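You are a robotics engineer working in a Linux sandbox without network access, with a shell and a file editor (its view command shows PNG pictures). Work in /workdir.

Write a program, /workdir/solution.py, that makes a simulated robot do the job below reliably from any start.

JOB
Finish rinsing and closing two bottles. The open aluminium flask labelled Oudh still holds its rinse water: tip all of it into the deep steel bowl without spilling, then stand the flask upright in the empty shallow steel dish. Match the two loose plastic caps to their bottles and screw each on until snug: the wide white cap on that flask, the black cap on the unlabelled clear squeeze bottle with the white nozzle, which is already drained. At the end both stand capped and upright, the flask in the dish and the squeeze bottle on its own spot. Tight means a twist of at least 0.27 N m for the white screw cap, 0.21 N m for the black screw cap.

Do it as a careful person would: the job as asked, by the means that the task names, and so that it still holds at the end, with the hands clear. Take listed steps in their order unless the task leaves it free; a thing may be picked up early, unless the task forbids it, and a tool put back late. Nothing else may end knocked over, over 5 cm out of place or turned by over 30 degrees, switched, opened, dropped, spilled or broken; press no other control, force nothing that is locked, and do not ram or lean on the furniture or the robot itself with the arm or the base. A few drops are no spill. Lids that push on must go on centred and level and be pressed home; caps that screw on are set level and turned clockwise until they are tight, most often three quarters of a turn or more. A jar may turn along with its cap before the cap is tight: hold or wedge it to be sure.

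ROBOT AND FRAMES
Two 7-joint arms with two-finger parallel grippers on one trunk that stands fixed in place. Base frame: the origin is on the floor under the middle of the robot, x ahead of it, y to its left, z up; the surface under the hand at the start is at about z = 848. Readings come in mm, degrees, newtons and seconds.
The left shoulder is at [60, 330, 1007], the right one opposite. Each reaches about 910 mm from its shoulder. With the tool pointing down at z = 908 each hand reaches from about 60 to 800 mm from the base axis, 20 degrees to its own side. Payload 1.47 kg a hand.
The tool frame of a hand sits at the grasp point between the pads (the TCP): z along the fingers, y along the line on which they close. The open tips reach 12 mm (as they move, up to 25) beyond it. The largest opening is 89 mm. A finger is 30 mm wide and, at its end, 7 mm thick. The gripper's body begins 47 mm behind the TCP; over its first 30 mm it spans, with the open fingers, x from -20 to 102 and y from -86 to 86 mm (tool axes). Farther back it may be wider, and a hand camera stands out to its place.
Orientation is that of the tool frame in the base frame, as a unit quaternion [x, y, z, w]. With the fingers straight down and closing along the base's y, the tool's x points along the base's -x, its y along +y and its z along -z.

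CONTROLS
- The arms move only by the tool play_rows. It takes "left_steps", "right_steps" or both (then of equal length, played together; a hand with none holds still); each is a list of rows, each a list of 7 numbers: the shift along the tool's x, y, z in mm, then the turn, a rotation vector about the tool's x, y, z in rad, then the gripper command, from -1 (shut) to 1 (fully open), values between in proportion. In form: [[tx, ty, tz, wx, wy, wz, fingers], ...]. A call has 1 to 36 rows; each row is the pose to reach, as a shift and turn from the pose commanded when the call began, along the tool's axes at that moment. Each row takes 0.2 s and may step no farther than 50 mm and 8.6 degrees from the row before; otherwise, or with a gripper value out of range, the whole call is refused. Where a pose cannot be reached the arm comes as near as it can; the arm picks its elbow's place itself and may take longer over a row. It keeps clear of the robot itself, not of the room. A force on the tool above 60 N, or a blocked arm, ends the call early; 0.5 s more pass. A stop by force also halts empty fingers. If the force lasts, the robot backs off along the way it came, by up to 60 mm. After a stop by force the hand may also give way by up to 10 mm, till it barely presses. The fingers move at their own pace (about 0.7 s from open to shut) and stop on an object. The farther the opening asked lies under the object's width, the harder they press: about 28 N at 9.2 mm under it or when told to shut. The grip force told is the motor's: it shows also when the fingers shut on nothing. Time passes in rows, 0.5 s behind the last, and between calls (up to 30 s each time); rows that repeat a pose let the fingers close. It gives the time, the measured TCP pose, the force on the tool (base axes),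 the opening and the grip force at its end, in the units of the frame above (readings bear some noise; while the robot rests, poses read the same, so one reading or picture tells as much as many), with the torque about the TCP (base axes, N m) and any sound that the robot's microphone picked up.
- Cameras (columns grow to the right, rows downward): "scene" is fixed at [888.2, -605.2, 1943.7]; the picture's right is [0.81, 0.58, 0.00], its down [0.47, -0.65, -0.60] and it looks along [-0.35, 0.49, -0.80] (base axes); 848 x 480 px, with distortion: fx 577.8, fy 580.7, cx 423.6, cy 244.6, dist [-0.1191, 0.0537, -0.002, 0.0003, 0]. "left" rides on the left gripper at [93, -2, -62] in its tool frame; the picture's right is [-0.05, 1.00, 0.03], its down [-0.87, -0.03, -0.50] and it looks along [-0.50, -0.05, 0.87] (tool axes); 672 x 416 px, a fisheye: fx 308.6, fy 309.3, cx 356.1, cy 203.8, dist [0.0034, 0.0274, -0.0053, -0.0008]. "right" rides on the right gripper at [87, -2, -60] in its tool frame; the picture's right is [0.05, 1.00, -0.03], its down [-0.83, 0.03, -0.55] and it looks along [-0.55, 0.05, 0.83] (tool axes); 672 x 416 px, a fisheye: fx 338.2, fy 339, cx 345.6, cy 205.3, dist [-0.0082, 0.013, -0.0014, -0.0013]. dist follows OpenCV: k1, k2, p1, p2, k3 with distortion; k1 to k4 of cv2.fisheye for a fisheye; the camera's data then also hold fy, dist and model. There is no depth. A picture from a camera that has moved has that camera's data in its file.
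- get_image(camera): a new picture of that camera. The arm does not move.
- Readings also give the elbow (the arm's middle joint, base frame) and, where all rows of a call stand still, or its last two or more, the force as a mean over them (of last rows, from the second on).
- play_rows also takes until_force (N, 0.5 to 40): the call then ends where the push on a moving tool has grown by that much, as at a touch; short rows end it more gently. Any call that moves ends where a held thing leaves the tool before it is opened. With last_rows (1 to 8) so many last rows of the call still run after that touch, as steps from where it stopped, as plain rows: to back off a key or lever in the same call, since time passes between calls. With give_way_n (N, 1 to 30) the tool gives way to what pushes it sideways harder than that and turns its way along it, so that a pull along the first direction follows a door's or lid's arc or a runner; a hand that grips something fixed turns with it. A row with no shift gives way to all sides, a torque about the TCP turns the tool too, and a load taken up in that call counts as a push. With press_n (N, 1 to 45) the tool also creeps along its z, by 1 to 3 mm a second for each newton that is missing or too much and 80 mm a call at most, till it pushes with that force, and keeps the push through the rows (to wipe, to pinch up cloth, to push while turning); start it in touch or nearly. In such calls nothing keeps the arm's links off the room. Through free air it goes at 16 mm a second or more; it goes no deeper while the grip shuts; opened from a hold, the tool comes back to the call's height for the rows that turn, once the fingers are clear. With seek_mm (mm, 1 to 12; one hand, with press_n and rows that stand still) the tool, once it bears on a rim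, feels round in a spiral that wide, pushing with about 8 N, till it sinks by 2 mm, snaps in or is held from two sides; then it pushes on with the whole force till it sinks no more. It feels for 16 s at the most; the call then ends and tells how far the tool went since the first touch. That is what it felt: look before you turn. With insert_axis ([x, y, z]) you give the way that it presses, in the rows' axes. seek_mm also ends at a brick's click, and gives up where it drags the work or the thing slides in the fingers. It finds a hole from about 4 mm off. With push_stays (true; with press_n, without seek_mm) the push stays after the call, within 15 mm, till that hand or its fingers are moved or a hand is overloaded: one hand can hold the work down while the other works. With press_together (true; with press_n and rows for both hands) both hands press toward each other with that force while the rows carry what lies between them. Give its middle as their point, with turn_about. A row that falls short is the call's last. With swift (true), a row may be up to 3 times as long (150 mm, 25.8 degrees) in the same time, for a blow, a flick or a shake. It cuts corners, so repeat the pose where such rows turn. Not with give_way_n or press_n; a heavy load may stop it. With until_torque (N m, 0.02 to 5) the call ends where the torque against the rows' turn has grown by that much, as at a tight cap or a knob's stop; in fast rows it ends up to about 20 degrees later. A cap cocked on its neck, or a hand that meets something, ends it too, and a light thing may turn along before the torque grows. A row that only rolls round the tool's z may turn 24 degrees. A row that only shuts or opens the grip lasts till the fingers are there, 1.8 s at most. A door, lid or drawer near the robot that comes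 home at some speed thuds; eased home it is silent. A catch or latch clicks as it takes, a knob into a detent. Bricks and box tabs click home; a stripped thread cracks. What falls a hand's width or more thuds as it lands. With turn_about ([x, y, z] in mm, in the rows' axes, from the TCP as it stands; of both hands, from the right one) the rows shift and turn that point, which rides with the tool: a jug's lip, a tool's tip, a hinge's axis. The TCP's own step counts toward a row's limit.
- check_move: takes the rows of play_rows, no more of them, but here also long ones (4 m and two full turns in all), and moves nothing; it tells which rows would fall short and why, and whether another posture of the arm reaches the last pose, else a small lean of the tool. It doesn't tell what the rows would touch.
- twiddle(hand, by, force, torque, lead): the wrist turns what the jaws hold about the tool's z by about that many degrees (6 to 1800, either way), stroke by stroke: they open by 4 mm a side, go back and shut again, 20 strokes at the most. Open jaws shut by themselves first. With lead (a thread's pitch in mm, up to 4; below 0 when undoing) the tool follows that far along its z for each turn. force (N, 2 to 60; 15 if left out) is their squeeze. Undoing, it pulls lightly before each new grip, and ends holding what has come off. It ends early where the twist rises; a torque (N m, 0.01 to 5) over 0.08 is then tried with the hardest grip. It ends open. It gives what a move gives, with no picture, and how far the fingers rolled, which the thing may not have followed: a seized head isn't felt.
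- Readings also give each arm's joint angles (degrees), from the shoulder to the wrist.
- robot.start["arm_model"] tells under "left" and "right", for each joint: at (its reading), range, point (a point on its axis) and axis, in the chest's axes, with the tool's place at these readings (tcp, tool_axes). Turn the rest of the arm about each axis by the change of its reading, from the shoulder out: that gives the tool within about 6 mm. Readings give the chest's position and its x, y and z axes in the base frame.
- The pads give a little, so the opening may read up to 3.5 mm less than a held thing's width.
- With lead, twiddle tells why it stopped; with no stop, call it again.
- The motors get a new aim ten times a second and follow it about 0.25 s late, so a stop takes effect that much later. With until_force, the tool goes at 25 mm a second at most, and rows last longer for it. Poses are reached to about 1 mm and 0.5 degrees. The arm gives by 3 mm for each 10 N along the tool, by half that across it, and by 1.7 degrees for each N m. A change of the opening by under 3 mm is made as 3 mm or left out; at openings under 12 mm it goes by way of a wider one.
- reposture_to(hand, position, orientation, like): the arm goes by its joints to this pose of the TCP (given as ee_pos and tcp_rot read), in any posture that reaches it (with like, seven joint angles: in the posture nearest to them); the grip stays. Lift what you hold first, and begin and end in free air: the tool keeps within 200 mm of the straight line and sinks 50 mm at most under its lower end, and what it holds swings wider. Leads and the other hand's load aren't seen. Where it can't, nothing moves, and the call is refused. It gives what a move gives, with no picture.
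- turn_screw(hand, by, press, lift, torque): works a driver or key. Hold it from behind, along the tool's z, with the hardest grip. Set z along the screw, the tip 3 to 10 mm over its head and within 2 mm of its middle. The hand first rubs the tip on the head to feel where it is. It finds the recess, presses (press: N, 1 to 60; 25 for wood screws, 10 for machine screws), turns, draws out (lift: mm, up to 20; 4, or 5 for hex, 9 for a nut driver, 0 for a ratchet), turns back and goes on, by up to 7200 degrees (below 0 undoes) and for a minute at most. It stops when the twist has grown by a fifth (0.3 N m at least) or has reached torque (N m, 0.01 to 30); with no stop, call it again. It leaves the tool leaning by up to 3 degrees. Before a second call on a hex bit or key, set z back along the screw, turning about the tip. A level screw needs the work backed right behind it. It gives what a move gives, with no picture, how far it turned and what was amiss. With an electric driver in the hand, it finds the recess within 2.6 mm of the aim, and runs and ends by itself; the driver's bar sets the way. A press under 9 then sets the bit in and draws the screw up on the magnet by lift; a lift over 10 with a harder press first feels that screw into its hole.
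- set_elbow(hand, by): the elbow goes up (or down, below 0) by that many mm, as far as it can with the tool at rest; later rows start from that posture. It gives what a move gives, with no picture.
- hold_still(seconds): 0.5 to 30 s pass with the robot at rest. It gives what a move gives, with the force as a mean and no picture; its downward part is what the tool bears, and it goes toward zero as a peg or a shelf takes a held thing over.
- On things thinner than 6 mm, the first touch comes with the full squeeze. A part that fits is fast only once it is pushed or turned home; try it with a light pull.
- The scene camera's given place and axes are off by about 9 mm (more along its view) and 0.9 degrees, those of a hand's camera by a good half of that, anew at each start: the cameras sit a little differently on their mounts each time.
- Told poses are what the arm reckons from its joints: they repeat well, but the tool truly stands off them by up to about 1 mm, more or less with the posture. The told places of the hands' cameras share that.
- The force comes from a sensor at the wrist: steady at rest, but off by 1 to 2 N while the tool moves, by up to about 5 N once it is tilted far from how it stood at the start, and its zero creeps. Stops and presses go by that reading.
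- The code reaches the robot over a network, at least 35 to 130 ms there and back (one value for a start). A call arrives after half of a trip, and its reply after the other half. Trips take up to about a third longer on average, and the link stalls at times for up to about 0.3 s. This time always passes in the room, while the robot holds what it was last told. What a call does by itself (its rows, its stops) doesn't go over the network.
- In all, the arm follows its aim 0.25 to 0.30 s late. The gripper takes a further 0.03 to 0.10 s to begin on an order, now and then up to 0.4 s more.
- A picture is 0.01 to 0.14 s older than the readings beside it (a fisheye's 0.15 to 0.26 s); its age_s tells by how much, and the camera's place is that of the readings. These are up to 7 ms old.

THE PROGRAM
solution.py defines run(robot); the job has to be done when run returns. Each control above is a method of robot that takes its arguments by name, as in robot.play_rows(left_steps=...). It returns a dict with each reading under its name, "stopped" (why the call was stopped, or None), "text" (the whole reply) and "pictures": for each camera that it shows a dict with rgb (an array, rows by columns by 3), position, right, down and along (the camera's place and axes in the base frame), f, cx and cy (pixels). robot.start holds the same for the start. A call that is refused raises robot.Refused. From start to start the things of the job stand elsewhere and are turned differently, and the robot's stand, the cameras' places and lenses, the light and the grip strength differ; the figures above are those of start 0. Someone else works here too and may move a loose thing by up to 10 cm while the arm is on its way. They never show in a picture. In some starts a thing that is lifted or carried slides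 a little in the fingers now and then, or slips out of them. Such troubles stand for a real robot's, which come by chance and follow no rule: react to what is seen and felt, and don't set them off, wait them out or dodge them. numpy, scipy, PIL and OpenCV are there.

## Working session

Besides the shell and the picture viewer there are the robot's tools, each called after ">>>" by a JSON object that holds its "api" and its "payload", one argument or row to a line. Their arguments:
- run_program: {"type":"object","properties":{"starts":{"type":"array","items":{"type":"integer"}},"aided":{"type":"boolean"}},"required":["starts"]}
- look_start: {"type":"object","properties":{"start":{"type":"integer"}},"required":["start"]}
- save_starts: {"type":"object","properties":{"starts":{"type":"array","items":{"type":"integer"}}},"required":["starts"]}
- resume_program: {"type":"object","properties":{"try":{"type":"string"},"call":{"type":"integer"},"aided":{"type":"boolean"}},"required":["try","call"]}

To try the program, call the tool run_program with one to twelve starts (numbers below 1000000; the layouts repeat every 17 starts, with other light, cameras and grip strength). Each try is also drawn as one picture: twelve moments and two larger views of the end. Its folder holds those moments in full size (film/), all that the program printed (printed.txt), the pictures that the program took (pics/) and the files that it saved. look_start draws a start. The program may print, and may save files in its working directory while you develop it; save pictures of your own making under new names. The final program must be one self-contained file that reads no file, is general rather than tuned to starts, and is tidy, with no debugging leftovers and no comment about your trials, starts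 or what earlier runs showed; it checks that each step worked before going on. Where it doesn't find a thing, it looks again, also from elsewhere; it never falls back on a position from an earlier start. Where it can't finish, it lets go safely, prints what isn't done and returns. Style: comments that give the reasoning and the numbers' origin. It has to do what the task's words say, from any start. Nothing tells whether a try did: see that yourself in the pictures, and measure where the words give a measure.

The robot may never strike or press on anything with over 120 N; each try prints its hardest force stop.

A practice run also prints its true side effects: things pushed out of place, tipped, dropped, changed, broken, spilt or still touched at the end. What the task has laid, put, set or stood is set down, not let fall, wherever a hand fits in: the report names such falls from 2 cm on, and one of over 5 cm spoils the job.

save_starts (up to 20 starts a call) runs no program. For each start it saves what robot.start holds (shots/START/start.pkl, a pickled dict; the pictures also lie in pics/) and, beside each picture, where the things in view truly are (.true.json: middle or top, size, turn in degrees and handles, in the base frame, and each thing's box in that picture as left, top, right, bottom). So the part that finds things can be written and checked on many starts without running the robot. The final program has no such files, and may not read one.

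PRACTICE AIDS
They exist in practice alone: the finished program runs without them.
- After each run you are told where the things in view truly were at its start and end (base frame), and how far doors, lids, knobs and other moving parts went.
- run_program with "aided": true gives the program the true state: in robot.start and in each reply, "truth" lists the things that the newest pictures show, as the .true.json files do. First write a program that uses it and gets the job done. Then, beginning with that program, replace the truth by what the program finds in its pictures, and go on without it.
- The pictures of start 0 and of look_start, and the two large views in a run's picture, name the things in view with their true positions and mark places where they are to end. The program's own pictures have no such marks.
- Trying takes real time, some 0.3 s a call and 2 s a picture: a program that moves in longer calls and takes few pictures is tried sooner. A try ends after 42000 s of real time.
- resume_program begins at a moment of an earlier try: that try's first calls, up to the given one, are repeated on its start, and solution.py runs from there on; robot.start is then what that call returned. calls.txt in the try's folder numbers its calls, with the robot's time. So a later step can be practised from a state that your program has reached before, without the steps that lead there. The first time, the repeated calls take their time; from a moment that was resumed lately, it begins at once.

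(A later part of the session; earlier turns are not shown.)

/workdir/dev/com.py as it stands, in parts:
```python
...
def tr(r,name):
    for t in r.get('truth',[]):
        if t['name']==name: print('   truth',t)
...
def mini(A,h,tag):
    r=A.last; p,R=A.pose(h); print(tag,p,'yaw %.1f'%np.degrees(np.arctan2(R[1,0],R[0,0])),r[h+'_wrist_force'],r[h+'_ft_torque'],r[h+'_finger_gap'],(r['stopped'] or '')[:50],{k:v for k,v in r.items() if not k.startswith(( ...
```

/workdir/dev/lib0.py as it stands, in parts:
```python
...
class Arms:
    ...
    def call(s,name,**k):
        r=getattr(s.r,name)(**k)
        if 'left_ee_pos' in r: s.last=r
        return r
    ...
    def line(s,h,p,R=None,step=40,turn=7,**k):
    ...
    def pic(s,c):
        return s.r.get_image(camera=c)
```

>>> {"api": "run_program", "payload": {
  "starts": [2,3,7,8,0,1,5],
  "aided": true
}}

```text
start 2: the program ran to its end; ended at 34 s after 17 calls; force stops 0; side effects: none; picture: runs/011_start2/film.png
truly, at the start (base frame, mm): aluminium flask middle [557.0, -153.0, 775.0], turned -89.0 degrees; steel wash bowl middle [581.0, -10.0, 747.0], turned 106.0 degrees; steel drip dish middle [447.0, -136.0, 723.0], turned -89.0 degrees; plain plastic bottle middle [862.0, 74.0, 890.0], turned -89.0 degrees
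truly, at the end (base frame, mm): aluminium flask middle [451.0, -136.0, 779.0], turned -106.0 degrees; steel wash bowl middle [581.0, -10.0, 747.0], turned 106.0 degrees; steel drip dish middle [447.0, -135.0, 723.0], turned -89.0 degrees; plain plastic bottle middle [862.0, 74.0, 890.0], turned -89.0 degrees; white screw cap middle [539.0, -244.0, 722.0], turned -89.0 degrees; felt pen middle [555.0, 138.0, 718.0], turned 9.0 degrees; small steel funnel middle [666.0, -349.0, 734.0], turned -69.0 degrees; small glass beaker middle [594.0, -428.0, 743.0], turned -37.0 degrees; syringe plunger middle [624.0, 132.0, 723.0], slid to -0.0 (shut 0.0, open 58.0); syringe middle [626.0, 150.0, 723.0], turned -95.0 degrees; black screw cap middle [791.0, 122.0, 857.0], turned -89.0 degrees; sponge middle [617.0, -496.0, 727.0]; tester card middle [366.0, -528.0, 714.0], turned -89.0 degrees
truly, parts that move: syringe plunger slides from 0 (shut) to 58 (open) mm: -0 at the start, -0 to -0 on the way, -0 at the end; atomiser button slides from 0 (shut) to 6 (open) mm: -0 at the start, -0 to -0 on the way, -0 at the end
 t 6.3 right [556.9, -153.0, 934.0] [0.966, -0.259, 0.0, 0.001] F [-0.2, -0.2, 0.1] T [0.02, -0.02, 0.0] gap 88.8 0.1 q [21.6, 12.7, -2.1, 106.7, 0.4, 60.7, 49.3] None
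10 [ 449.9 -134.5  849.2] yaw -35.9 [0.2, -1.2, 8.3] [-0.09, -0.03, 0.03] 28.1  {}
20 [ 452.4 -134.   849.2] yaw -41.9 [-0.5, -0.6, 19.0] [-0.25, 0.21, 0.08] 28.1  {}
30 [ 454.  -133.2  849.1] yaw -47.6 [-0.9, -1.6, 28.8] [-0.39, 0.38, 0.13] 28.4  {}
   truth aluminium flask [454.0, -134.0, 779.0] -106.0 0 [718.0, 841.0]
   truth steel drip dish [447.0, -135.0, 723.0] -89.0 0 [714.0, 731.0]

start 3: the program ran to its end; ended at 34 s after 17 calls; force stops 0; side effects: none; picture: runs/011_start3/film.png
truly, at the start (base frame, mm): aluminium flask middle [534.0, -194.0, 784.0], turned -94.0 degrees; steel wash bowl middle [618.0, -90.0, 756.0], turned -107.0 degrees; steel drip dish middle [425.0, -167.0, 732.0], turned -94.0 degrees; plain plastic bottle middle [858.0, 4.0, 899.0], turned -94.0 degrees
truly, at the end (base frame, mm): aluminium flask middle [431.0, -163.0, 788.0], turned -111.0 degrees; steel wash bowl middle [618.0, -90.0, 756.0], turned -107.0 degrees; steel drip dish middle [426.0, -167.0, 732.0], turned -94.0 degrees; plain plastic bottle middle [858.0, 4.0, 899.0], turned -94.0 degrees; white screw cap middle [508.0, -283.0, 731.0], turned -94.0 degrees; small glass beaker middle [560.0, -389.0, 752.0], turned -66.0 degrees; felt pen middle [558.0, 96.0, 727.0], turned 4.0 degrees; syringe plunger middle [626.0, 84.0, 732.0], slid to -0.0 (shut 0.0, open 58.0); syringe middle [630.0, 102.0, 732.0], turned -100.0 degrees; small steel funnel middle [682.0, -406.0, 743.0], turned -57.0 degrees; black screw cap middle [791.0, 59.0, 866.0], turned -94.0 degrees; sponge middle [516.0, -554.0, 736.0]; tester card middle [309.0, -550.0, 723.0], turned -94.0 degrees
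truly, parts that move: syringe plunger slides from 0 (shut) to 58 (open) mm: -0 at the start, -0 to -0 on the way, -0 at the end; atomiser button slides from 0 (shut) to 6 (open) mm: -0 at the start, -0 to -0 on the way, -0 at the end
 t 6.6 right [534.5, -193.9, 943.4] [0.966, -0.259, -0.003, -0.001] F [-0.1, -0.2, -0.1] T [0.02, -0.02, 0.0] gap 88.8 0.0 q [17.5, 5.9, -1.6, 113.8, 0.4, 60.4, 45.7] None
10 [ 427.2 -165.8  857.7] yaw -36.1 [-0.8, 0.8, 8.6] [-0.07, 0.12, -0.01] 28.1  {}
20 [ 429.  -164.7  857.5] yaw -41.6 [-1.5, -0.2, 18.5] [-0.06, 0.23, 0.11] 28.1  {}
30 [ 430.8 -163.7  857.4] yaw -47.5 [-1.3, 0.1, 26.6] [-0.35, 0.37, 0.12] 28.1  {}
   truth aluminium flask [431.0, -163.0, 788.0] -111.0 0 [727.0, 850.0]
   truth steel drip dish [426.0, -167.0, 732.0] -94.0 0 [723.0, 740.0]

start 7: the program ran to its end; ended at 33 s after 17 calls; force stops 0; side effects: none; picture: runs/011_start7/film.png
truly, at the start (base frame, mm): aluminium flask middle [523.0, -148.0, 780.0], turned -92.0 degrees; steel wash bowl middle [557.0, 22.0, 751.0], turned -60.0 degrees; steel drip dish middle [414.0, -124.0, 727.0], turned -92.0 degrees; plain plastic bottle middle [840.0, 61.0, 894.0], turned -92.0 degrees; felt pen middle [537.0, 143.0, 722.0], turned 6.0 degrees
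truly, at the end (base frame, mm): aluminium flask middle [422.0, -121.0, 784.0], turned -110.0 degrees; steel wash bowl middle [557.0, 22.0, 751.0], turned -60.0 degrees; steel drip dish middle [414.0, -124.0, 727.0], turned -92.0 degrees; plain plastic bottle middle [840.0, 61.0, 894.0], turned -92.0 degrees; white screw cap middle [500.0, -237.0, 726.0], turned -92.0 degrees; felt pen middle [537.0, 143.0, 722.0], turned 6.0 degrees; syringe plunger middle [606.0, 133.0, 727.0], slid to -0.0 (shut 0.0, open 58.0); small glass beaker middle [541.0, -437.0, 748.0], turned -71.0 degrees; syringe middle [609.0, 151.0, 727.0], turned -98.0 degrees; small steel funnel middle [687.0, -355.0, 738.0], turned -122.0 degrees; black screw cap middle [772.0, 114.0, 861.0], turned -92.0 degrees; atomiser button middle [708.0, -434.0, 816.0], slid to -0.0 (shut 0.0, open 6.0); tester card middle [310.0, -511.0, 718.0], turned -92.0 degrees
truly, parts that move: syringe plunger slides from 0 (shut) to 58 (open) mm: -0 at the start, -0 to -0 on the way, -0 at the end; atomiser button slides from 0 (shut) to 6 (open) mm: -0 at the start, -0 to -0 on the way, -0 at the end
 t 6.5 right [523.1, -148.3, 937.8] [0.966, -0.259, 0.001, -0.001] F [0.0, -0.1, 0.2] T [0.01, 0.01, 0.0] gap 88.9 0.0 q [27.3, 6.8, -6.1, 113.8, 0.8, 59.3, 50.9] None
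10 [ 416.7 -123.7  853.2] yaw -35.9 [0.4, -1.6, 10.4] [-0.16, 0.15, 0.04] 28.5  {}
20 [ 418.9 -122.2  852.9] yaw -41.8 [0.0, -2.1, 20.5] [-0.37, 0.31, 0.1] 28.5  {}
30 [ 420.6 -121.6  852.9] yaw -47.6 [0.2, -1.3, 28.8] [-0.44, 0.44, 0.1] 28.5  {}
   truth aluminium flask [421.0, -122.0, 784.0] -110.0 0 [722.0, 845.0]
   truth steel drip dish [414.0, -124.0, 727.0] -92.0 0 [718.0, 735.0]

start 8: the program ran to its end; ended at 34 s after 17 calls; force stops 0; side effects: oudh flask tipped; spilled 9 ml or g; something was spilt; picture: runs/011_start8/film.png
truly, at the start (base frame, mm): aluminium flask middle [546.0, -170.0, 767.0], turned -91.0 degrees; steel wash bowl middle [599.0, -38.0, 739.0], turned -8.0 degrees; steel drip dish middle [436.0, -147.0, 715.0], turned -91.0 degrees; plain plastic bottle middle [861.0, 43.0, 882.0], turned -91.0 degrees
truly, at the end (base frame, mm): aluminium flask middle [553.0, -191.0, 735.0], turned -108.0 degrees; steel wash bowl middle [599.0, -38.0, 739.0], turned -8.0 degrees; steel drip dish middle [408.0, -158.0, 715.0], turned -86.0 degrees; plain plastic bottle middle [861.0, 43.0, 882.0], turned -91.0 degrees; white screw cap middle [524.0, -259.0, 714.0], turned -91.0 degrees; small glass beaker middle [612.0, -396.0, 735.0], turned -128.0 degrees; felt pen middle [556.0, 121.0, 710.0], turned 7.0 degrees; syringe plunger middle [626.0, 112.0, 715.0], slid to -0.0 (shut 0.0, open 58.0); syringe middle [628.0, 130.0, 715.0], turned -97.0 degrees; small steel funnel middle [720.0, -384.0, 726.0], turned -114.0 degrees; sponge middle [614.0, -484.0, 719.0]; black screw cap middle [792.0, 95.0, 849.0], turned -91.0 degrees; tester card middle [338.0, -535.0, 706.0], turned -91.0 degrees
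truly, parts that move: syringe plunger slides from 0 (shut) to 58 (open) mm: -0 at the start, -0 to -0 on the way, -0 at the end; atomiser button slides from 0 (shut) to 6 (open) mm: -0 at the start, -0 to -0 on the way, -0 at the end
 t 7.0 right [545.7, -169.8, 925.7] [0.966, -0.259, -0.001, 0.0] F [0.0, -0.4, -0.1] T [0.04, -0.01, 0.0] gap 89.0 0.1 q [23.2, 10.2, -5.3, 111.4, 1.1, 58.5, 47.4] None
10 [ 438.7 -144.7  792.5] yaw -35.9 [-0.3, 0.9, 10.2] [0.06, -0.43, 0.05] 0.0  {}
20 [ 441.9 -142.5  791.8] yaw -41.8 [0.1, 1.3, 19.8] [0.06, -0.79, 0.07] 0.0  {}
30 [ 445.7 -140.2  790.6] yaw -47.6 [0.3, 1.8, 29.5] [-0.1, -1.11, 0.09] 0.0  {}
   truth aluminium flask [490.0, -154.0, 779.0] -93.0 6 [715.0, 843.0]
   truth steel drip dish [454.0, -142.0, 740.0] -106.0 44 [697.0, 782.0]

start 0: the program ran to its end; ended at 26 s after 14 calls; force stops 0; side effects: none; picture: runs/011_start0/film.png
truly, at the start (base frame, mm): aluminium flask middle [703.0, 102.0, 781.0], turned 97.0 degrees; steel wash bowl middle [639.0, -26.0, 752.0], turned 17.0 degrees; steel drip dish middle [815.0, 95.0, 728.0], turned 97.0 degrees; plain plastic bottle middle [421.0, -153.0, 895.0], turned 97.0 degrees; white nozzle middle [421.0, -153.0, 941.0], turned 97.0 degrees; roller plug middle [386.0, -66.0, 855.0], turned -37.0 degrees; roll-on bottle middle [349.0, 30.0, 882.0], turned 97.0 degrees; black screw cap middle [497.0, -194.0, 862.0], turned 97.0 degrees; oil pump middle [294.0, 441.0, 908.0], slid to -0.0 (shut 0.0, open 13.0); atomiser button middle [449.0, 311.0, 817.0], slid to -0.0 (shut 0.0, open 6.0); glass stirring rod middle [276.0, 288.0, 779.0], turned 46.0 degrees; steel tumbler middle [266.0, 278.0, 754.0], turned 46.0 degrees; rose water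 atomiser middle [449.0, 311.0, 762.0], turned 127.0 degrees
truly, at the end (base frame, mm): aluminium flask middle [703.0, 102.0, 781.0], turned 97.0 degrees; steel wash bowl middle [639.0, -26.0, 752.0], turned 17.0 degrees; steel drip dish middle [815.0, 95.0, 728.0], turned 97.0 degrees; plain plastic bottle middle [427.0, -149.0, 895.0], turned 80.0 degrees; white nozzle middle [427.0, -149.0, 941.0], turned 80.0 degrees; black screw cap middle [497.0, -194.0, 862.0], turned 97.0 degrees; roller plug middle [386.0, -66.0, 855.0], turned -37.0 degrees; roll-on bottle middle [349.0, 30.0, 882.0], turned 97.0 degrees; oil pump middle [294.0, 441.0, 908.0], slid to -0.0 (shut 0.0, open 13.0); atomiser button middle [449.0, 311.0, 817.0], slid to -0.0 (shut 0.0, open 6.0); pump bottle middle [280.0, 439.0, 801.0], turned 97.0 degrees; glass stirring rod middle [276.0, 288.0, 779.0], turned 46.0 degrees; black screw cap middle [555.0, -429.0, 813.0], turned 100.0 degrees; syringe plunger middle [664.0, -188.0, 728.0], slid to -0.0 (shut 0.0, open 58.0); syringe middle [664.0, -207.0, 728.0], turned 91.0 degrees; rose water atomiser middle [449.0, 311.0, 762.0], turned 127.0 degrees
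truly, parts that move: oil pump slides from 0 (shut) to 13 (open) mm: -0 at the start, -0 to -0 on the way, -0 at the end; atomiser button slides from 0 (shut) to 6 (open) mm: -0 at the start, -0 to -0 on the way, -0 at the end; syringe plunger slides from 0 (shut) to 58 (open) mm: -0 at the start, -0 to -0 on the way, -0 at the end
 t 6.1 right [420.8, -153.2, 1069.5] [0.966, -0.26, 0.0, 0.001] F [0.1, -0.1, 0.1] T [0.02, 0.01, -0.01] gap 88.8 0.1 q [26.3, -14.9, -0.1, 115.6, -0.1, 79.4, 56.3] None
10 [ 423.3 -152.7  954.4] yaw -36.0 [0.4, -1.5, 9.4] [-0.28, 0.05, 0.05] 21.1  {}
20 [ 425.1 -150.7  954.4] yaw -41.9 [-1.0, -1.4, 19.5] [-0.03, 0.03, 0.01] 21.1  {}
30 [ 426.4 -149.4  954.1] yaw -47.7 [-2.1, -1.7, 30.2] [-0.13, 0.06, 0.12] 21.1  {}
   truth plain plastic bottle [427.0, -149.0, 895.0] 80.0 0 [849.0, 941.0]

start 1: the program ran to its end; ended at 27 s after 14 calls; force stops 0; side effects: none; picture: runs/011_start1/film.png
truly, at the start (base frame, mm): aluminium flask middle [740.0, 70.0, 769.0], turned 97.0 degrees; steel wash bowl middle [705.0, -69.0, 741.0], turned -71.0 degrees; steel drip dish middle [852.0, 63.0, 717.0], turned 97.0 degrees; plain plastic bottle middle [459.0, -185.0, 884.0], turned 97.0 degrees; white nozzle middle [459.0, -185.0, 930.0], turned 97.0 degrees; roll-on bottle middle [386.0, -3.0, 871.0], turned 97.0 degrees; roller plug middle [423.0, -99.0, 844.0], turned -37.0 degrees; black screw cap middle [534.0, -227.0, 851.0], turned 97.0 degrees; oil pump middle [331.0, 408.0, 897.0], slid to -0.0 (shut 0.0, open 13.0); glass stirring rod middle [382.0, 271.0, 767.0], turned 131.0 degrees; atomiser button middle [523.0, 314.0, 806.0], slid to -0.0 (shut 0.0, open 6.0); steel tumbler middle [392.0, 260.0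, 743.0], turned 131.0 degrees
truly, at the end (base frame, mm): aluminium flask middle [740.0, 70.0, 769.0], turned 97.0 degrees; steel wash bowl middle [705.0, -69.0, 741.0], turned -71.0 degrees; steel drip dish middle [852.0, 63.0, 717.0], turned 97.0 degrees; plain plastic bottle middle [463.0, -184.0, 884.0], turned 88.0 degrees; white nozzle middle [463.0, -184.0, 930.0], turned 88.0 degrees; black screw cap middle [534.0, -227.0, 851.0], turned 97.0 degrees; roller plug middle [423.0, -99.0, 844.0], turned -37.0 degrees; oil pump middle [331.0, 408.0, 897.0], slid to -0.0 (shut 0.0, open 13.0); roll-on bottle middle [386.0, -3.0, 871.0], turned 97.0 degrees; pump bottle middle [317.0, 407.0, 790.0], turned 97.0 degrees; atomiser button middle [523.0, 314.0, 806.0], slid to -0.0 (shut 0.0, open 6.0); black screw cap middle [593.0, -462.0, 801.0], turned 100.0 degrees; glass stirring rod middle [382.0, 271.0, 767.0], turned 131.0 degrees; syringe plunger middle [701.0, -221.0, 717.0], slid to -0.0 (shut 0.0, open 58.0); syringe middle [701.0, -239.0, 717.0], turned 91.0 degrees; steel tumbler middle [392.0, 260.0, 743.0], turned 131.0 degrees
truly, parts that move: oil pump slides from 0 (shut) to 13 (open) mm: -0 at the start, -0 to -0 on the way, -0 at the end; atomiser button slides from 0 (shut) to 6 (open) mm: -0 at the start, -0 to -0 on the way, -0 at the end; syringe plunger slides from 0 (shut) to 58 (open) mm: -0 at the start, -0 to -0 on the way, -0 at the end
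 t 6.5 right [459.4, -184.8, 1058.2] [0.966, -0.258, 0.0, -0.002] F [0.4, 0.5, -0.2] T [-0.08, 0.06, 0.0] gap 88.7 0.1 q [21.9, -10.7, -1.8, 113.4, -0.2, 77.1, 50.1] None
10 [ 460.9 -185.   943.2] yaw -36.0 [0.5, -0.3, 10.2] [0.04, 0.04, 0.01] 21.3  {}
20 [ 461.3 -184.2  942.8] yaw -41.7 [-3.0, 0.5, 18.2] [-0.14, 0.13, 0.12] 21.3  {}
30 [ 462.6 -184.1  939.9] yaw -47.5 [-5.8, -2.5, 29.0] [-0.26, 0.22, 0.08] 20.7  {}
   truth plain plastic bottle [463.0, -184.0, 884.0] 88.0 0 [838.0, 929.0]

start 5: the program ran to its end; ended at 26 s after 14 calls; force stops 0; side effects: none; picture: runs/011_start5/film.png
truly, at the start (base frame, mm): aluminium flask middle [704.0, 102.0, 786.0], turned 95.0 degrees; steel wash bowl middle [682.0, -67.0, 757.0], turned -164.0 degrees; steel drip dish middle [815.0, 91.0, 733.0], turned 95.0 degrees; plain plastic bottle middle [414.0, -143.0, 900.0], turned 95.0 degrees; white nozzle middle [414.0, -143.0, 946.0], turned 95.0 degrees; roll-on bottle middle [348.0, 41.0, 888.0], turned 95.0 degrees; roller plug middle [381.0, -56.0, 860.0], turned -39.0 degrees; black screw cap middle [488.0, -188.0, 867.0], turned 95.0 degrees; oil pump middle [307.0, 454.0, 913.0], slid to -0.0 (shut 0.0, open 13.0); atomiser button middle [465.0, 302.0, 822.0], slid to -0.0 (shut 0.0, open 6.0); glass stirring rod middle [274.0, 319.0, 784.0], turned 38.0 degrees
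truly, at the end (base frame, mm): aluminium flask middle [704.0, 102.0, 786.0], turned 95.0 degrees; steel wash bowl middle [682.0, -67.0, 757.0], turned -164.0 degrees; steel drip dish middle [815.0, 91.0, 733.0], turned 95.0 degrees; plain plastic bottle middle [416.0, -138.0, 900.0], turned 81.0 degrees; white nozzle middle [416.0, -138.0, 946.0], turned 81.0 degrees; black screw cap middle [488.0, -188.0, 867.0], turned 95.0 degrees; roller plug middle [381.0, -56.0, 860.0], turned -39.0 degrees; oil pump middle [307.0, 454.0, 913.0], slid to -0.0 (shut 0.0, open 13.0); roll-on bottle middle [348.0, 41.0, 888.0], turned 95.0 degrees; atomiser button middle [465.0, 302.0, 822.0], slid to -0.0 (shut 0.0, open 6.0); pump bottle middle [293.0, 453.0, 806.0], turned 95.0 degrees; glass stirring rod middle [274.0, 319.0, 784.0], turned 38.0 degrees; black screw cap middle [538.0, -424.0, 818.0], turned 98.0 degrees; syringe plunger middle [655.0, -187.0, 733.0], slid to -0.0 (shut 0.0, open 58.0); rose water atomiser middle [465.0, 302.0, 767.0], turned 109.0 degrees; syringe middle [654.0, -205.0, 733.0], turned 89.0 degrees
truly, parts that move: oil pump slides from 0 (shut) to 13 (open) mm: -0 at the start, -0 to -0 on the way, -0 at the end; atomiser button slides from 0 (shut) to 6 (open) mm: -0 at the start, -0 to -0 on the way, -0 at the end; syringe plunger slides from 0 (shut) to 58 (open) mm: -0 at the start, -0 to -0 on the way, -0 at the end
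 t 6.2 right [413.6, -143.3, 1074.9] [0.966, -0.26, 0.001, 0.0] F [0.2, 0.1, 0.1] T [-0.01, 0.02, 0.0] gap 88.8 0.0 q [27.2, -15.3, 0.5, 115.1, 0.0, 80.2, 57.8] None
10 [ 413.9 -141.3  961. ] yaw -35.6 [-3.1, 0.9, 9.2] [0.04, 0.13, -0.01] 21.6  {}
20 [ 415.5 -139.3  961.1] yaw -41.9 [-3.8, 1.4, 18.8] [-0.08, 0.1, -0.02] 21.6  {}
30 [ 416.4 -138.6  959.5] yaw -47.9 [-6.9, 1.9, 28.1] [-0.06, 0.18, 0.02] 21.3  {}
   truth plain plastic bottle [416.0, -138.0, 900.0] 81.0 0 [855.0, 946.0]
```

View /workdir/runs/011_start8/film.png

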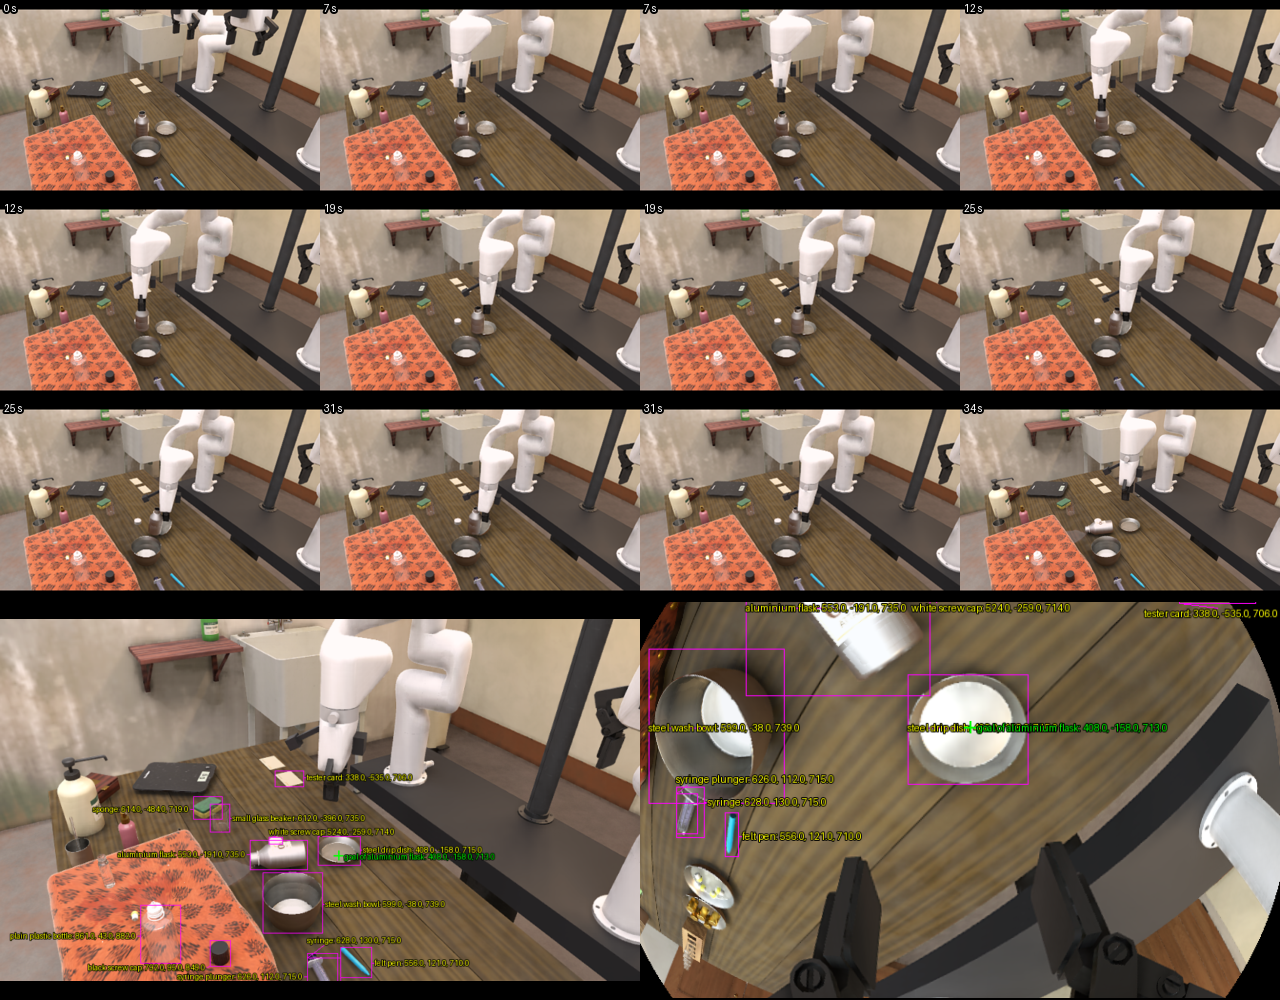

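```bash
cd /workdir; cat runs/011_start8/calls.txt | tr '\n' ';'; echo; cat runs/011_start7/calls.txt | tr '\n' ';'; ls runs/011_start8/film
```

```text
1 2.6 s play_rows;2 7.0 s reposture_to;3 8.3 s play_rows;4 10.1 s play_rows;5 11.5 s play_rows;6 12.5 s play_rows;7 13.7 s play_rows;8 19.3 s play_rows;9 21.5 s play_rows;10 23.2 s play_rows;11 25.4 s play_rows;12 27.2 s play_rows;13 29.4 s play_rows;14 31.4 s play_rows;15 31.5 s get_image;16 33.0 s play_rows;17 34.4 s play_rows;
1 1.8 s play_rows;2 6.5 s reposture_to;3 7.8 s play_rows;4 9.6 s play_rows;5 11.0 s play_rows;6 12.0 s play_rows;7 13.2 s play_rows;8 17.8 s play_rows;9 19.9 s play_rows;10 21.7 s play_rows;11 23.9 s play_rows;12 25.7 s play_rows;13 27.9 s play_rows;14 29.6 s play_rows;15 29.7 s get_image;16 32.1 s play_rows;17 33.5 s play_rows;00_0s.png
01_7s.png
02_7s.png
03_12s.png
04_12s.png
05_19s.png
06_19s.png
07_25s.png
08_25s.png
09_31s.png
10_31s.png
11_34s.png
```

```bash
cd /workdir/dev; cat > e9.py <<'E'
def run(robot):
    A=Arms(robot); A.grip={'left':1,'right':-1}; h='right'
    F=np.array([546,-170,706.]); D=np.array([436,-147,706.])
    mini(A,h,'start')
    r=A.line(h,F+Z*170); mini(A,h,'lift'); print(r['stopped'])
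    r=A.line(h,D+Z*170); mini(A,h,'carry'); print(r['stopped'])
    for i in range(2):
        r=A.call('hold_still',seconds=0.5); mini(A,h,'hold'); r=A.pic('scene'); tr(r,'aluminium flask')
E
cat lib0.py kin.py com.py e9.py > ../solution.py
```

```text
(no output)
```

>>> {"api": "resume_program", "payload": {
  "try": "011_start8",
  "call": 5,
  "aided": true
}}

```text
start 8: the program ran to its end; ended at 16 s after 6 calls; force stops 0; side effects: oudh flask tipped; spilled 8 ml or g; something was spilt; picture: runs/012_start8/film.png
truly, at the start (base frame, mm): aluminium flask middle [546.0, -170.0, 767.0], turned -91.0 degrees; steel wash bowl middle [599.0, -38.0, 739.0], turned -8.0 degrees; steel drip dish middle [436.0, -147.0, 715.0], turned -91.0 degrees; plain plastic bottle middle [861.0, 43.0, 882.0], turned -91.0 degrees
truly, at the end (base frame, mm): aluminium flask middle [564.0, -171.0, 735.0], turned -98.0 degrees; steel wash bowl middle [599.0, -38.0, 739.0], turned -8.0 degrees; steel drip dish middle [436.0, -147.0, 715.0], turned -91.0 degrees; plain plastic bottle middle [861.0, 43.0, 882.0], turned -91.0 degrees; white screw cap middle [524.0, -259.0, 714.0], turned -91.0 degrees; felt pen middle [556.0, 121.0, 710.0], turned 7.0 degrees; small glass beaker middle [612.0, -396.0, 735.0], turned -128.0 degrees; syringe plunger middle [626.0, 112.0, 715.0], slid to -0.0 (shut 0.0, open 58.0); syringe middle [628.0, 130.0, 715.0], turned -97.0 degrees; small steel funnel middle [720.0, -384.0, 726.0], turned -114.0 degrees; sponge middle [614.0, -484.0, 719.0]; black screw cap middle [792.0, 95.0, 849.0], turned -91.0 degrees; tester card middle [338.0, -535.0, 706.0], turned -91.0 degrees
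truly, parts that move: syringe plunger slides from 0 (shut) to 58 (open) mm: -0 at the start, -0 to -0 on the way, -0 at the end; atomiser button slides from 0 (shut) to 6 (open) mm: -0 at the start, -0 to -0 on the way, -0 at the end
start [ 546.5 -170.   837.6] yaw -30.0 [0.3, -0.3, 1.4] [0.02, -0.01, 0.0] 28.2  {'arm_model': {'left': {'at': [47.07, -16.25, -10.54, 97.56, -2.95, 98.4, -143.5], 'range': [[-175.0, 175.0], [-116.0, 118.0], [-175.0, 175.0], [-3.0, 181.0], [-175.0, 175.0], [-95.0, 178.0], [-175.0, 175.0]], 'point': [[60.0, 330.0, 0.0], [60.0, 330.0, 0.0], [4.2, 390.0, 281.3], [44.9, 360.3, 295.7], [310.5, 168.7, 422.4], [310.5, 168.7, 422.4], [371.6, 123.4, 325.5]], 'axis': [[0.0, 0.0, -1.0], [0.7322, 0.6811, 0.0], [0.1906, -0.2049, -0.9601], [0.6003, 0.7982, -0.0512], [-0.7951, 0.5886, -0.1464], [0.595, 0.8037, -0.0004], [0.0, 0.0005, 1.0]], 'slides': [False, False, False, False, False, False, False], 'tcp': [371.6, 123.3, 175.7], 'tool_axes': [[-1.0, 0.0003, 0.0], [0.0003, 1.0, -0.0005], [0.0, -0.0005, -1.0]]}, 'right': {'at': [67.48, -39.46, -26.66, 119.59, -16.66, 96.42, -135.65], 'range': [[-175.0, 175.0], [-116.0, 118.0], [-175.0, 175.0], [-3.0, 181.0], [-175.0, 175.0], [-95.0, 178.0], [-175.0, 175.0]], 'point': [[60.0, -330.0, 0.0], [60.0, -330.0, 0.0], [-11.3, -502.0, 226.2], [24.3, -477.6, 256.0], [277.2, -261.4, 368.4], [277.2, -261.4, 368.4], [331.6, -208.2, 271.4]], 'axis': [[0.0, 0.0, 1.0], [-0.9237, 0.3831, 0.0], [-0.2435, -0.5871, 0.772], [-0.6928, 0.6623, 0.2852], [0.7104, 0.6947, 0.1126], [-0.6992, 0.715, 0.0003], [0.0004, 0.0007, -1.0]], 'slides': [False, False, False, False, False, False, False], 'tcp': [331.6, -208.1, 121.6], 'tool_axes': [[-1.0, -0.0002, -0.0004], [-0.0002, 1.0, 0.0007], [0.0004, 0.0007, -1.0]]}}}
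lift [ 545.  -170.4  874.6] yaw -29.9 [0.1, -0.3, -1.0] [0.04, 0.02, 0.0] 28.2  {}
None
carry [ 436.9 -146.7  877.3] yaw -30.0 [0.0, -0.2, -0.1] [0.04, 0.0, 0.0] 0.0 stopped in row 3 (right hand): the held thing left {}
stopped in row 3 (right hand): the held thing left the tool; the commanded pose is now the measured one
hold [ 437.  -146.6  877.1] yaw -30.0 [0.0, -0.3, -0.3] [0.05, 0.0, -0.01] 0.0  {}
   truth {'name': 'aluminium flask', 'centre': [564.0, -171.0, 735.0], 'size': [58.0, 58.0, 123.0], 'yaw': -98.0, 'tilt': 90, 'foot_top_z': [696.0, 774.0]}
hold [ 436.9 -146.6  877.1] yaw -30.0 [-0.1, -0.3, 0.0] [0.04, -0.02, 0.0] 0.0  {}
   truth {'name': 'aluminium flask', 'centre': [564.0, -171.0, 735.0], 'size': [58.0, 58.0, 123.0], 'yaw': -98.0, 'tilt': 90, 'foot_top_z': [696.0, 774.0]}
```

```bash
cd /workdir; ls; ls dev runs shots | head -100; cat dev/geo.py dev/lib0.py dev/kin.py dev/com.py
```

```text
dev
m.png
m0.png
m1.png
m2.png
pics
runs
shots
solution.py
start0
tab.py
dev:
com.py
e1.py
e2.py
e3.py
e4.py
e5.py
e6.py
e7.py
e8.py
e9.py
geo.py
kin.py
lib0.py
m.png
m2.png
mont.py
st.py
t.py

runs:
002_start2
003_start3
004_start3
005_start3
006_start3
007_start0
008_start0
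009_start0
010_start0
011_start0
011_start1
011_start2
011_start3
011_start5
011_start7
011_start8
012_start8

shots:
0
1
10
11
12
13
14
15
16
2
3
4
5
6
7
8
9
import numpy as np, cv2, json, pickle
from scipy.spatial.transform import Rotation as Rot
class Cam:
    def __init__(s,p):
        s.rgb=p.get('rgb'); s.pos=np.array(p['position'],float)
        R=np.array([p['right'],p['down'],p['along']],float).T
        u,_,vt=np.linalg.svd(R); s.R=u@vt
        s.f=np.array([p['f'],p['fy']]); s.c=np.array([p['cx'],p['cy']]); s.k=np.array(p['dist'],float); s.fish=p['model']=='fisheye'
    def project(s,P):
        q=(np.asarray(P,float)-s.pos)@s.R
        x,y,z=q[...,0],q[...,1],q[...,2]; k=s.k
        if s.fish:
            r=np.hypot(x,y)+1e-9; t=np.arctan2(r,z); t2=t*t
            g=t*(1+t2*(k[0]+t2*(k[1]+t2*(k[2]+t2*k[3]))))/r
            return np.stack([x*g,y*g],-1)*s.f+s.c
        x=x/z;y=y/z;r2=x*x+y*y; g=1+r2*(k[0]+r2*(k[1]+r2*k[4]))
        return np.stack([x*g+2*k[2]*x*y+k[3]*(r2+2*x*x),y*g+k[2]*(r2+2*y*y)+2*k[3]*x*y],-1)*s.f+s.c
    def rays(s,uv):
        m=(np.asarray(uv,float)-s.c)/s.f; k=s.k
        if s.fish:
            rd=np.linalg.norm(m,axis=-1)+1e-9; t=rd.copy()
            for _ in range(12):
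                t2=t*t; t=rd/(1+t2*(k[0]+t2*(k[1]+t2*(k[2]+t2*k[3]))))
            d=np.concatenate([m*(np.sin(t)/rd)[...,None],np.cos(t)[...,None]],-1)
        else:
            u=cv2.undistortPoints(m.reshape(-1,1,2),np.eye(3),k).reshape(m.shape)
            d=np.concatenate([u,np.ones(u.shape[:-1]+(1,))],-1); d/=np.linalg.norm(d,axis=-1,keepdims=True)
        return d@s.R.T
    def on_plane(s,uv,z):
        d=s.rays(uv); return s.pos+d*((z-s.pos[2])/d[...,2])[...,None]
def ortho(c,z,xr=(200,1000),yr=(-550,550),res=1.0):
    X,Y=np.meshgrid(np.arange(xr[1],xr[0],-res),np.arange(yr[1],yr[0],-res),indexing='ij')
    uv=c.project(np.stack([X,Y,np.full_like(X,z)],-1)).astype(np.float32)
    return cv2.remap(c.rgb,uv[...,0],uv[...,1],cv2.INTER_CUBIC)
def start(s): return pickle.load(open(f'/workdir/shots/{s}/start.pkl','rb'))
def truth(s):
    T={}
    for c in ['scene','left','right']:
        for t in json.load(open(f'/workdir/shots/{s}/pics/000_{c}.true.json'))['things']: T[t['name']]=t
    return T
def loadpic(path):
    p=json.load(open(path[:-4]+'.json')); p['rgb']=cv2.imread(path)[...,::-1].copy(); return Cam(p)
def save(name,rgb): cv2.imwrite('/workdir/dev/'+name,np.ascontiguousarray(rgb[...,::-1]))
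import numpy as np, cv2, json, pickle, math
from scipy.spatial.transform import Rotation as Rot
def toolR(az,pitch,roll=0.0):
    """z leans by pitch (deg from straight down) toward azimuth az; roll 0: camera on the far/top side"""
    base=np.diag([1.,-1.,-1.])
    return Rot.from_euler('z',az,degrees=True).as_matrix()@Rot.from_euler('y',-pitch,degrees=True).as_matrix()@base@Rot.from_euler('z',roll,degrees=True).as_matrix()
class Arms:
    def __init__(s,robot):
        s.r=robot; s.last=robot.start; s.grip={'left':1.0,'right':1.0}; s.log=[]
    def pose(s,h):
        return np.array(s.last[h+'_ee_pos'],float),Rot.from_quat(s.last[h+'_tcp_rot']).as_matrix()
    def call(s,name,**k):
        r=getattr(s.r,name)(**k)
        if 'left_ee_pos' in r: s.last=r
        return r
    def show(s,h,tag=''):
        r=s.last; print(tag,'t',r['time'],h,r[h+'_ee_pos'],r[h+'_tcp_rot'],'F',r[h+'_wrist_force'],'T',r[h+'_ft_torque'],'gap',r[h+'_finger_gap'],r[h+'_gripper_force'],'q',r[h+'_joint angles'],r.get('stopped'))
    def rows(s,h,poses,grip=None):
        p0,R0=s.pose(h); g=s.grip[h] if grip is None else grip
        return [list(map(float,[*(R0.T@(p-p0)),*Rot.from_matrix(R0.T@R).as_rotvec(),g])) for p,R in poses]
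    def line(s,h,p,R=None,step=40,turn=7,**k):
        p=np.array(p,float)
        while True:
            p0,R0=s.pose(h); R1=R0 if R is None else R
            w=Rot.from_matrix(R0.T@R1).as_rotvec()
            n=max(1,math.ceil(np.linalg.norm(p-p0)/step),math.ceil(np.degrees(np.linalg.norm(w))/turn))
            P=[(p0+(p-p0)*i/n,R0@Rot.from_rotvec(w*i/n).as_matrix()) for i in range(1,n+1)]
            r=s.call('play_rows',**{h+'_steps':s.rows(h,P[:36])},**k)
            if n<=36 or r['stopped']: return r
    def fingers(s,h,gap):
        s.grip[h]=float(np.clip(gap/44.5-1,-1,1))
        return s.call('play_rows',**{h+'_steps':[[0,0,0,0,0,0,s.grip[h]]]*2})
    def repo(s,h,p,R,like=None):
        k={} if like is None else {'like':list(map(float,like))}
        return s.call('reposture_to',hand=h,position=list(map(float,p)),orientation=list(map(float,Rot.from_matrix(R).as_quat())),**k)
    def pic(s,c):
        return s.r.get_image(camera=c)
class Chain:
    def __init__(s,start,h):
        m=start['arm_model'][h]; o=np.array(start['chest position']); C=np.array(start['chest axes']).T
        s.at=np.radians(m['at']); s.lim=np.radians(m['range']); s.pt=np.array(m['point'])@C.T+o
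        ax=np.array(m['axis'])@C.T; s.ax=ax/np.linalg.norm(ax,axis=1,keepdims=True)
        s.tcp=C@np.array(m['tcp'])+o; s.R0=Rot.from_matrix(C@np.array(m['tool_axes']).T).as_matrix()
        s.K=np.array([np.cross(np.eye(3),a) for a in s.ax]); s.K2=s.K@s.K
    def fk(s,q):
        q=np.atleast_2d(q); n=len(q); R=np.tile(np.eye(3),(n,1,1)); t=np.zeros((n,3)); P=[];Ax=[]
        for j in range(7):
            P.append(R@s.pt[j]+t); Ax.append(R@s.ax[j]); d=(q[:,j]-s.at[j])[:,None,None]
            R=R@(np.eye(3)+np.sin(d)*s.K[j]+(1-np.cos(d))*s.K2[j]); t=P[-1]-R@s.pt[j]
        return R@s.tcp+t,R@s.R0,np.stack(P,1),np.stack(Ax,1)
    def ik(s,p,R,q,it=40,margin=0.05):
        q=np.array(np.atleast_2d(q),float)
        for i in range(it+1):
            t,Rt,P,Ax=s.fk(q)
            e=np.concatenate([(p-t)/300,Rot.from_matrix(R@Rt.transpose(0,2,1)).as_rotvec()],1)
            if i==it: break
            J=np.concatenate([np.cross(Ax,t[:,None]-P)/300,Ax],2).transpose(0,2,1)
            dq=(J.transpose(0,2,1)@np.linalg.solve(J@J.transpose(0,2,1)+1e-3*np.eye(6),e[...,None]))[...,0]
            dq/=np.maximum(1,np.abs(dq).max(1,keepdims=True)/.4)
            q=np.clip(q+dq,s.lim[:,0]+margin,s.lim[:,1]-margin)
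        return q,np.linalg.norm(e,axis=1)*300
def solve(A,h,p,R,seed=None):
    c=A.ch[h]; rng=np.random.default_rng(0)
    q0=rng.uniform(c.lim[:,0],c.lim[:,1],(200,7)); q0[:,0]*=.4; q0[:,2]*=.2; q0[:,1]=q0[:,1]*.4+.4
    q,e=c.ik(np.array(p,float),R,q0); q=q[e<1]
    t,_,P,Ax=c.fk(q); sc=P[:,3,2]*.3+P[:,5,2]-100*np.abs(q[:,2])
    return np.degrees(q[np.argmax(sc)])
def go(A,h,p,R):
    A.repo(h,p,R,solve(A,h,p,R)); A.show(h)
def weigh(A,h,tag=''):
    r=A.call('hold_still',seconds=1); print('weigh',tag,r[h+'_wrist_force'],r[h+'_ft_torque'],r[h+'_finger_gap'],r[h+'_gripper_force'],[k for k in r if 'sound' in k or 'heard' in k])
def tr(r,name):
    for t in r.get('truth',[]):
        if t['name']==name: print('   truth',t)
Z=np.array([0,0,1.])
def short(A,h,tag=''):
    r=A.last; p,R=A.pose(h); o='left' if h=='right' else 'right'
    print(tag,'t',r['time'],p,'yaw %.1f'%np.degrees(np.arctan2(R[1,0],R[0,0])),'F',r[h+'_wrist_force'],'T',r[h+'_ft_torque'],'gap',r[h+'_finger_gap'],r[h+'_gripper_force'],'| F',r[o+'_wrist_force'],'T',r[o+'_ft_torque'],r[o+'_finger_gap'],r.get('stopped'),{k:v for k,v in r.items() if not k.startswith(('left_','right_','chest','text','time','stopped','pictures','truth','left joints','right joints'))})
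def near(r,name,p):
    for t in r.get('truth',[]):
        if t['name']==name and np.linalg.norm(np.array(t['centre'][:2])-p[:2])<60: print('   truth',name,t['centre'],t['yaw'],t['tilt'],t['foot_top_z'])
def mini(A,h,tag):
    r=A.last; p,R=A.pose(h); print(tag,p,'yaw %.1f'%np.degrees(np.arctan2(R[1,0],R[0,0])),r[h+'_wrist_force'],r[h+'_ft_torque'],r[h+'_finger_gap'],(r['stopped'] or '')[:50],{k:v for k,v in r.items() if not k.startswith(('left','right','chest','text','time','stopped','pictures','truth'))})
```

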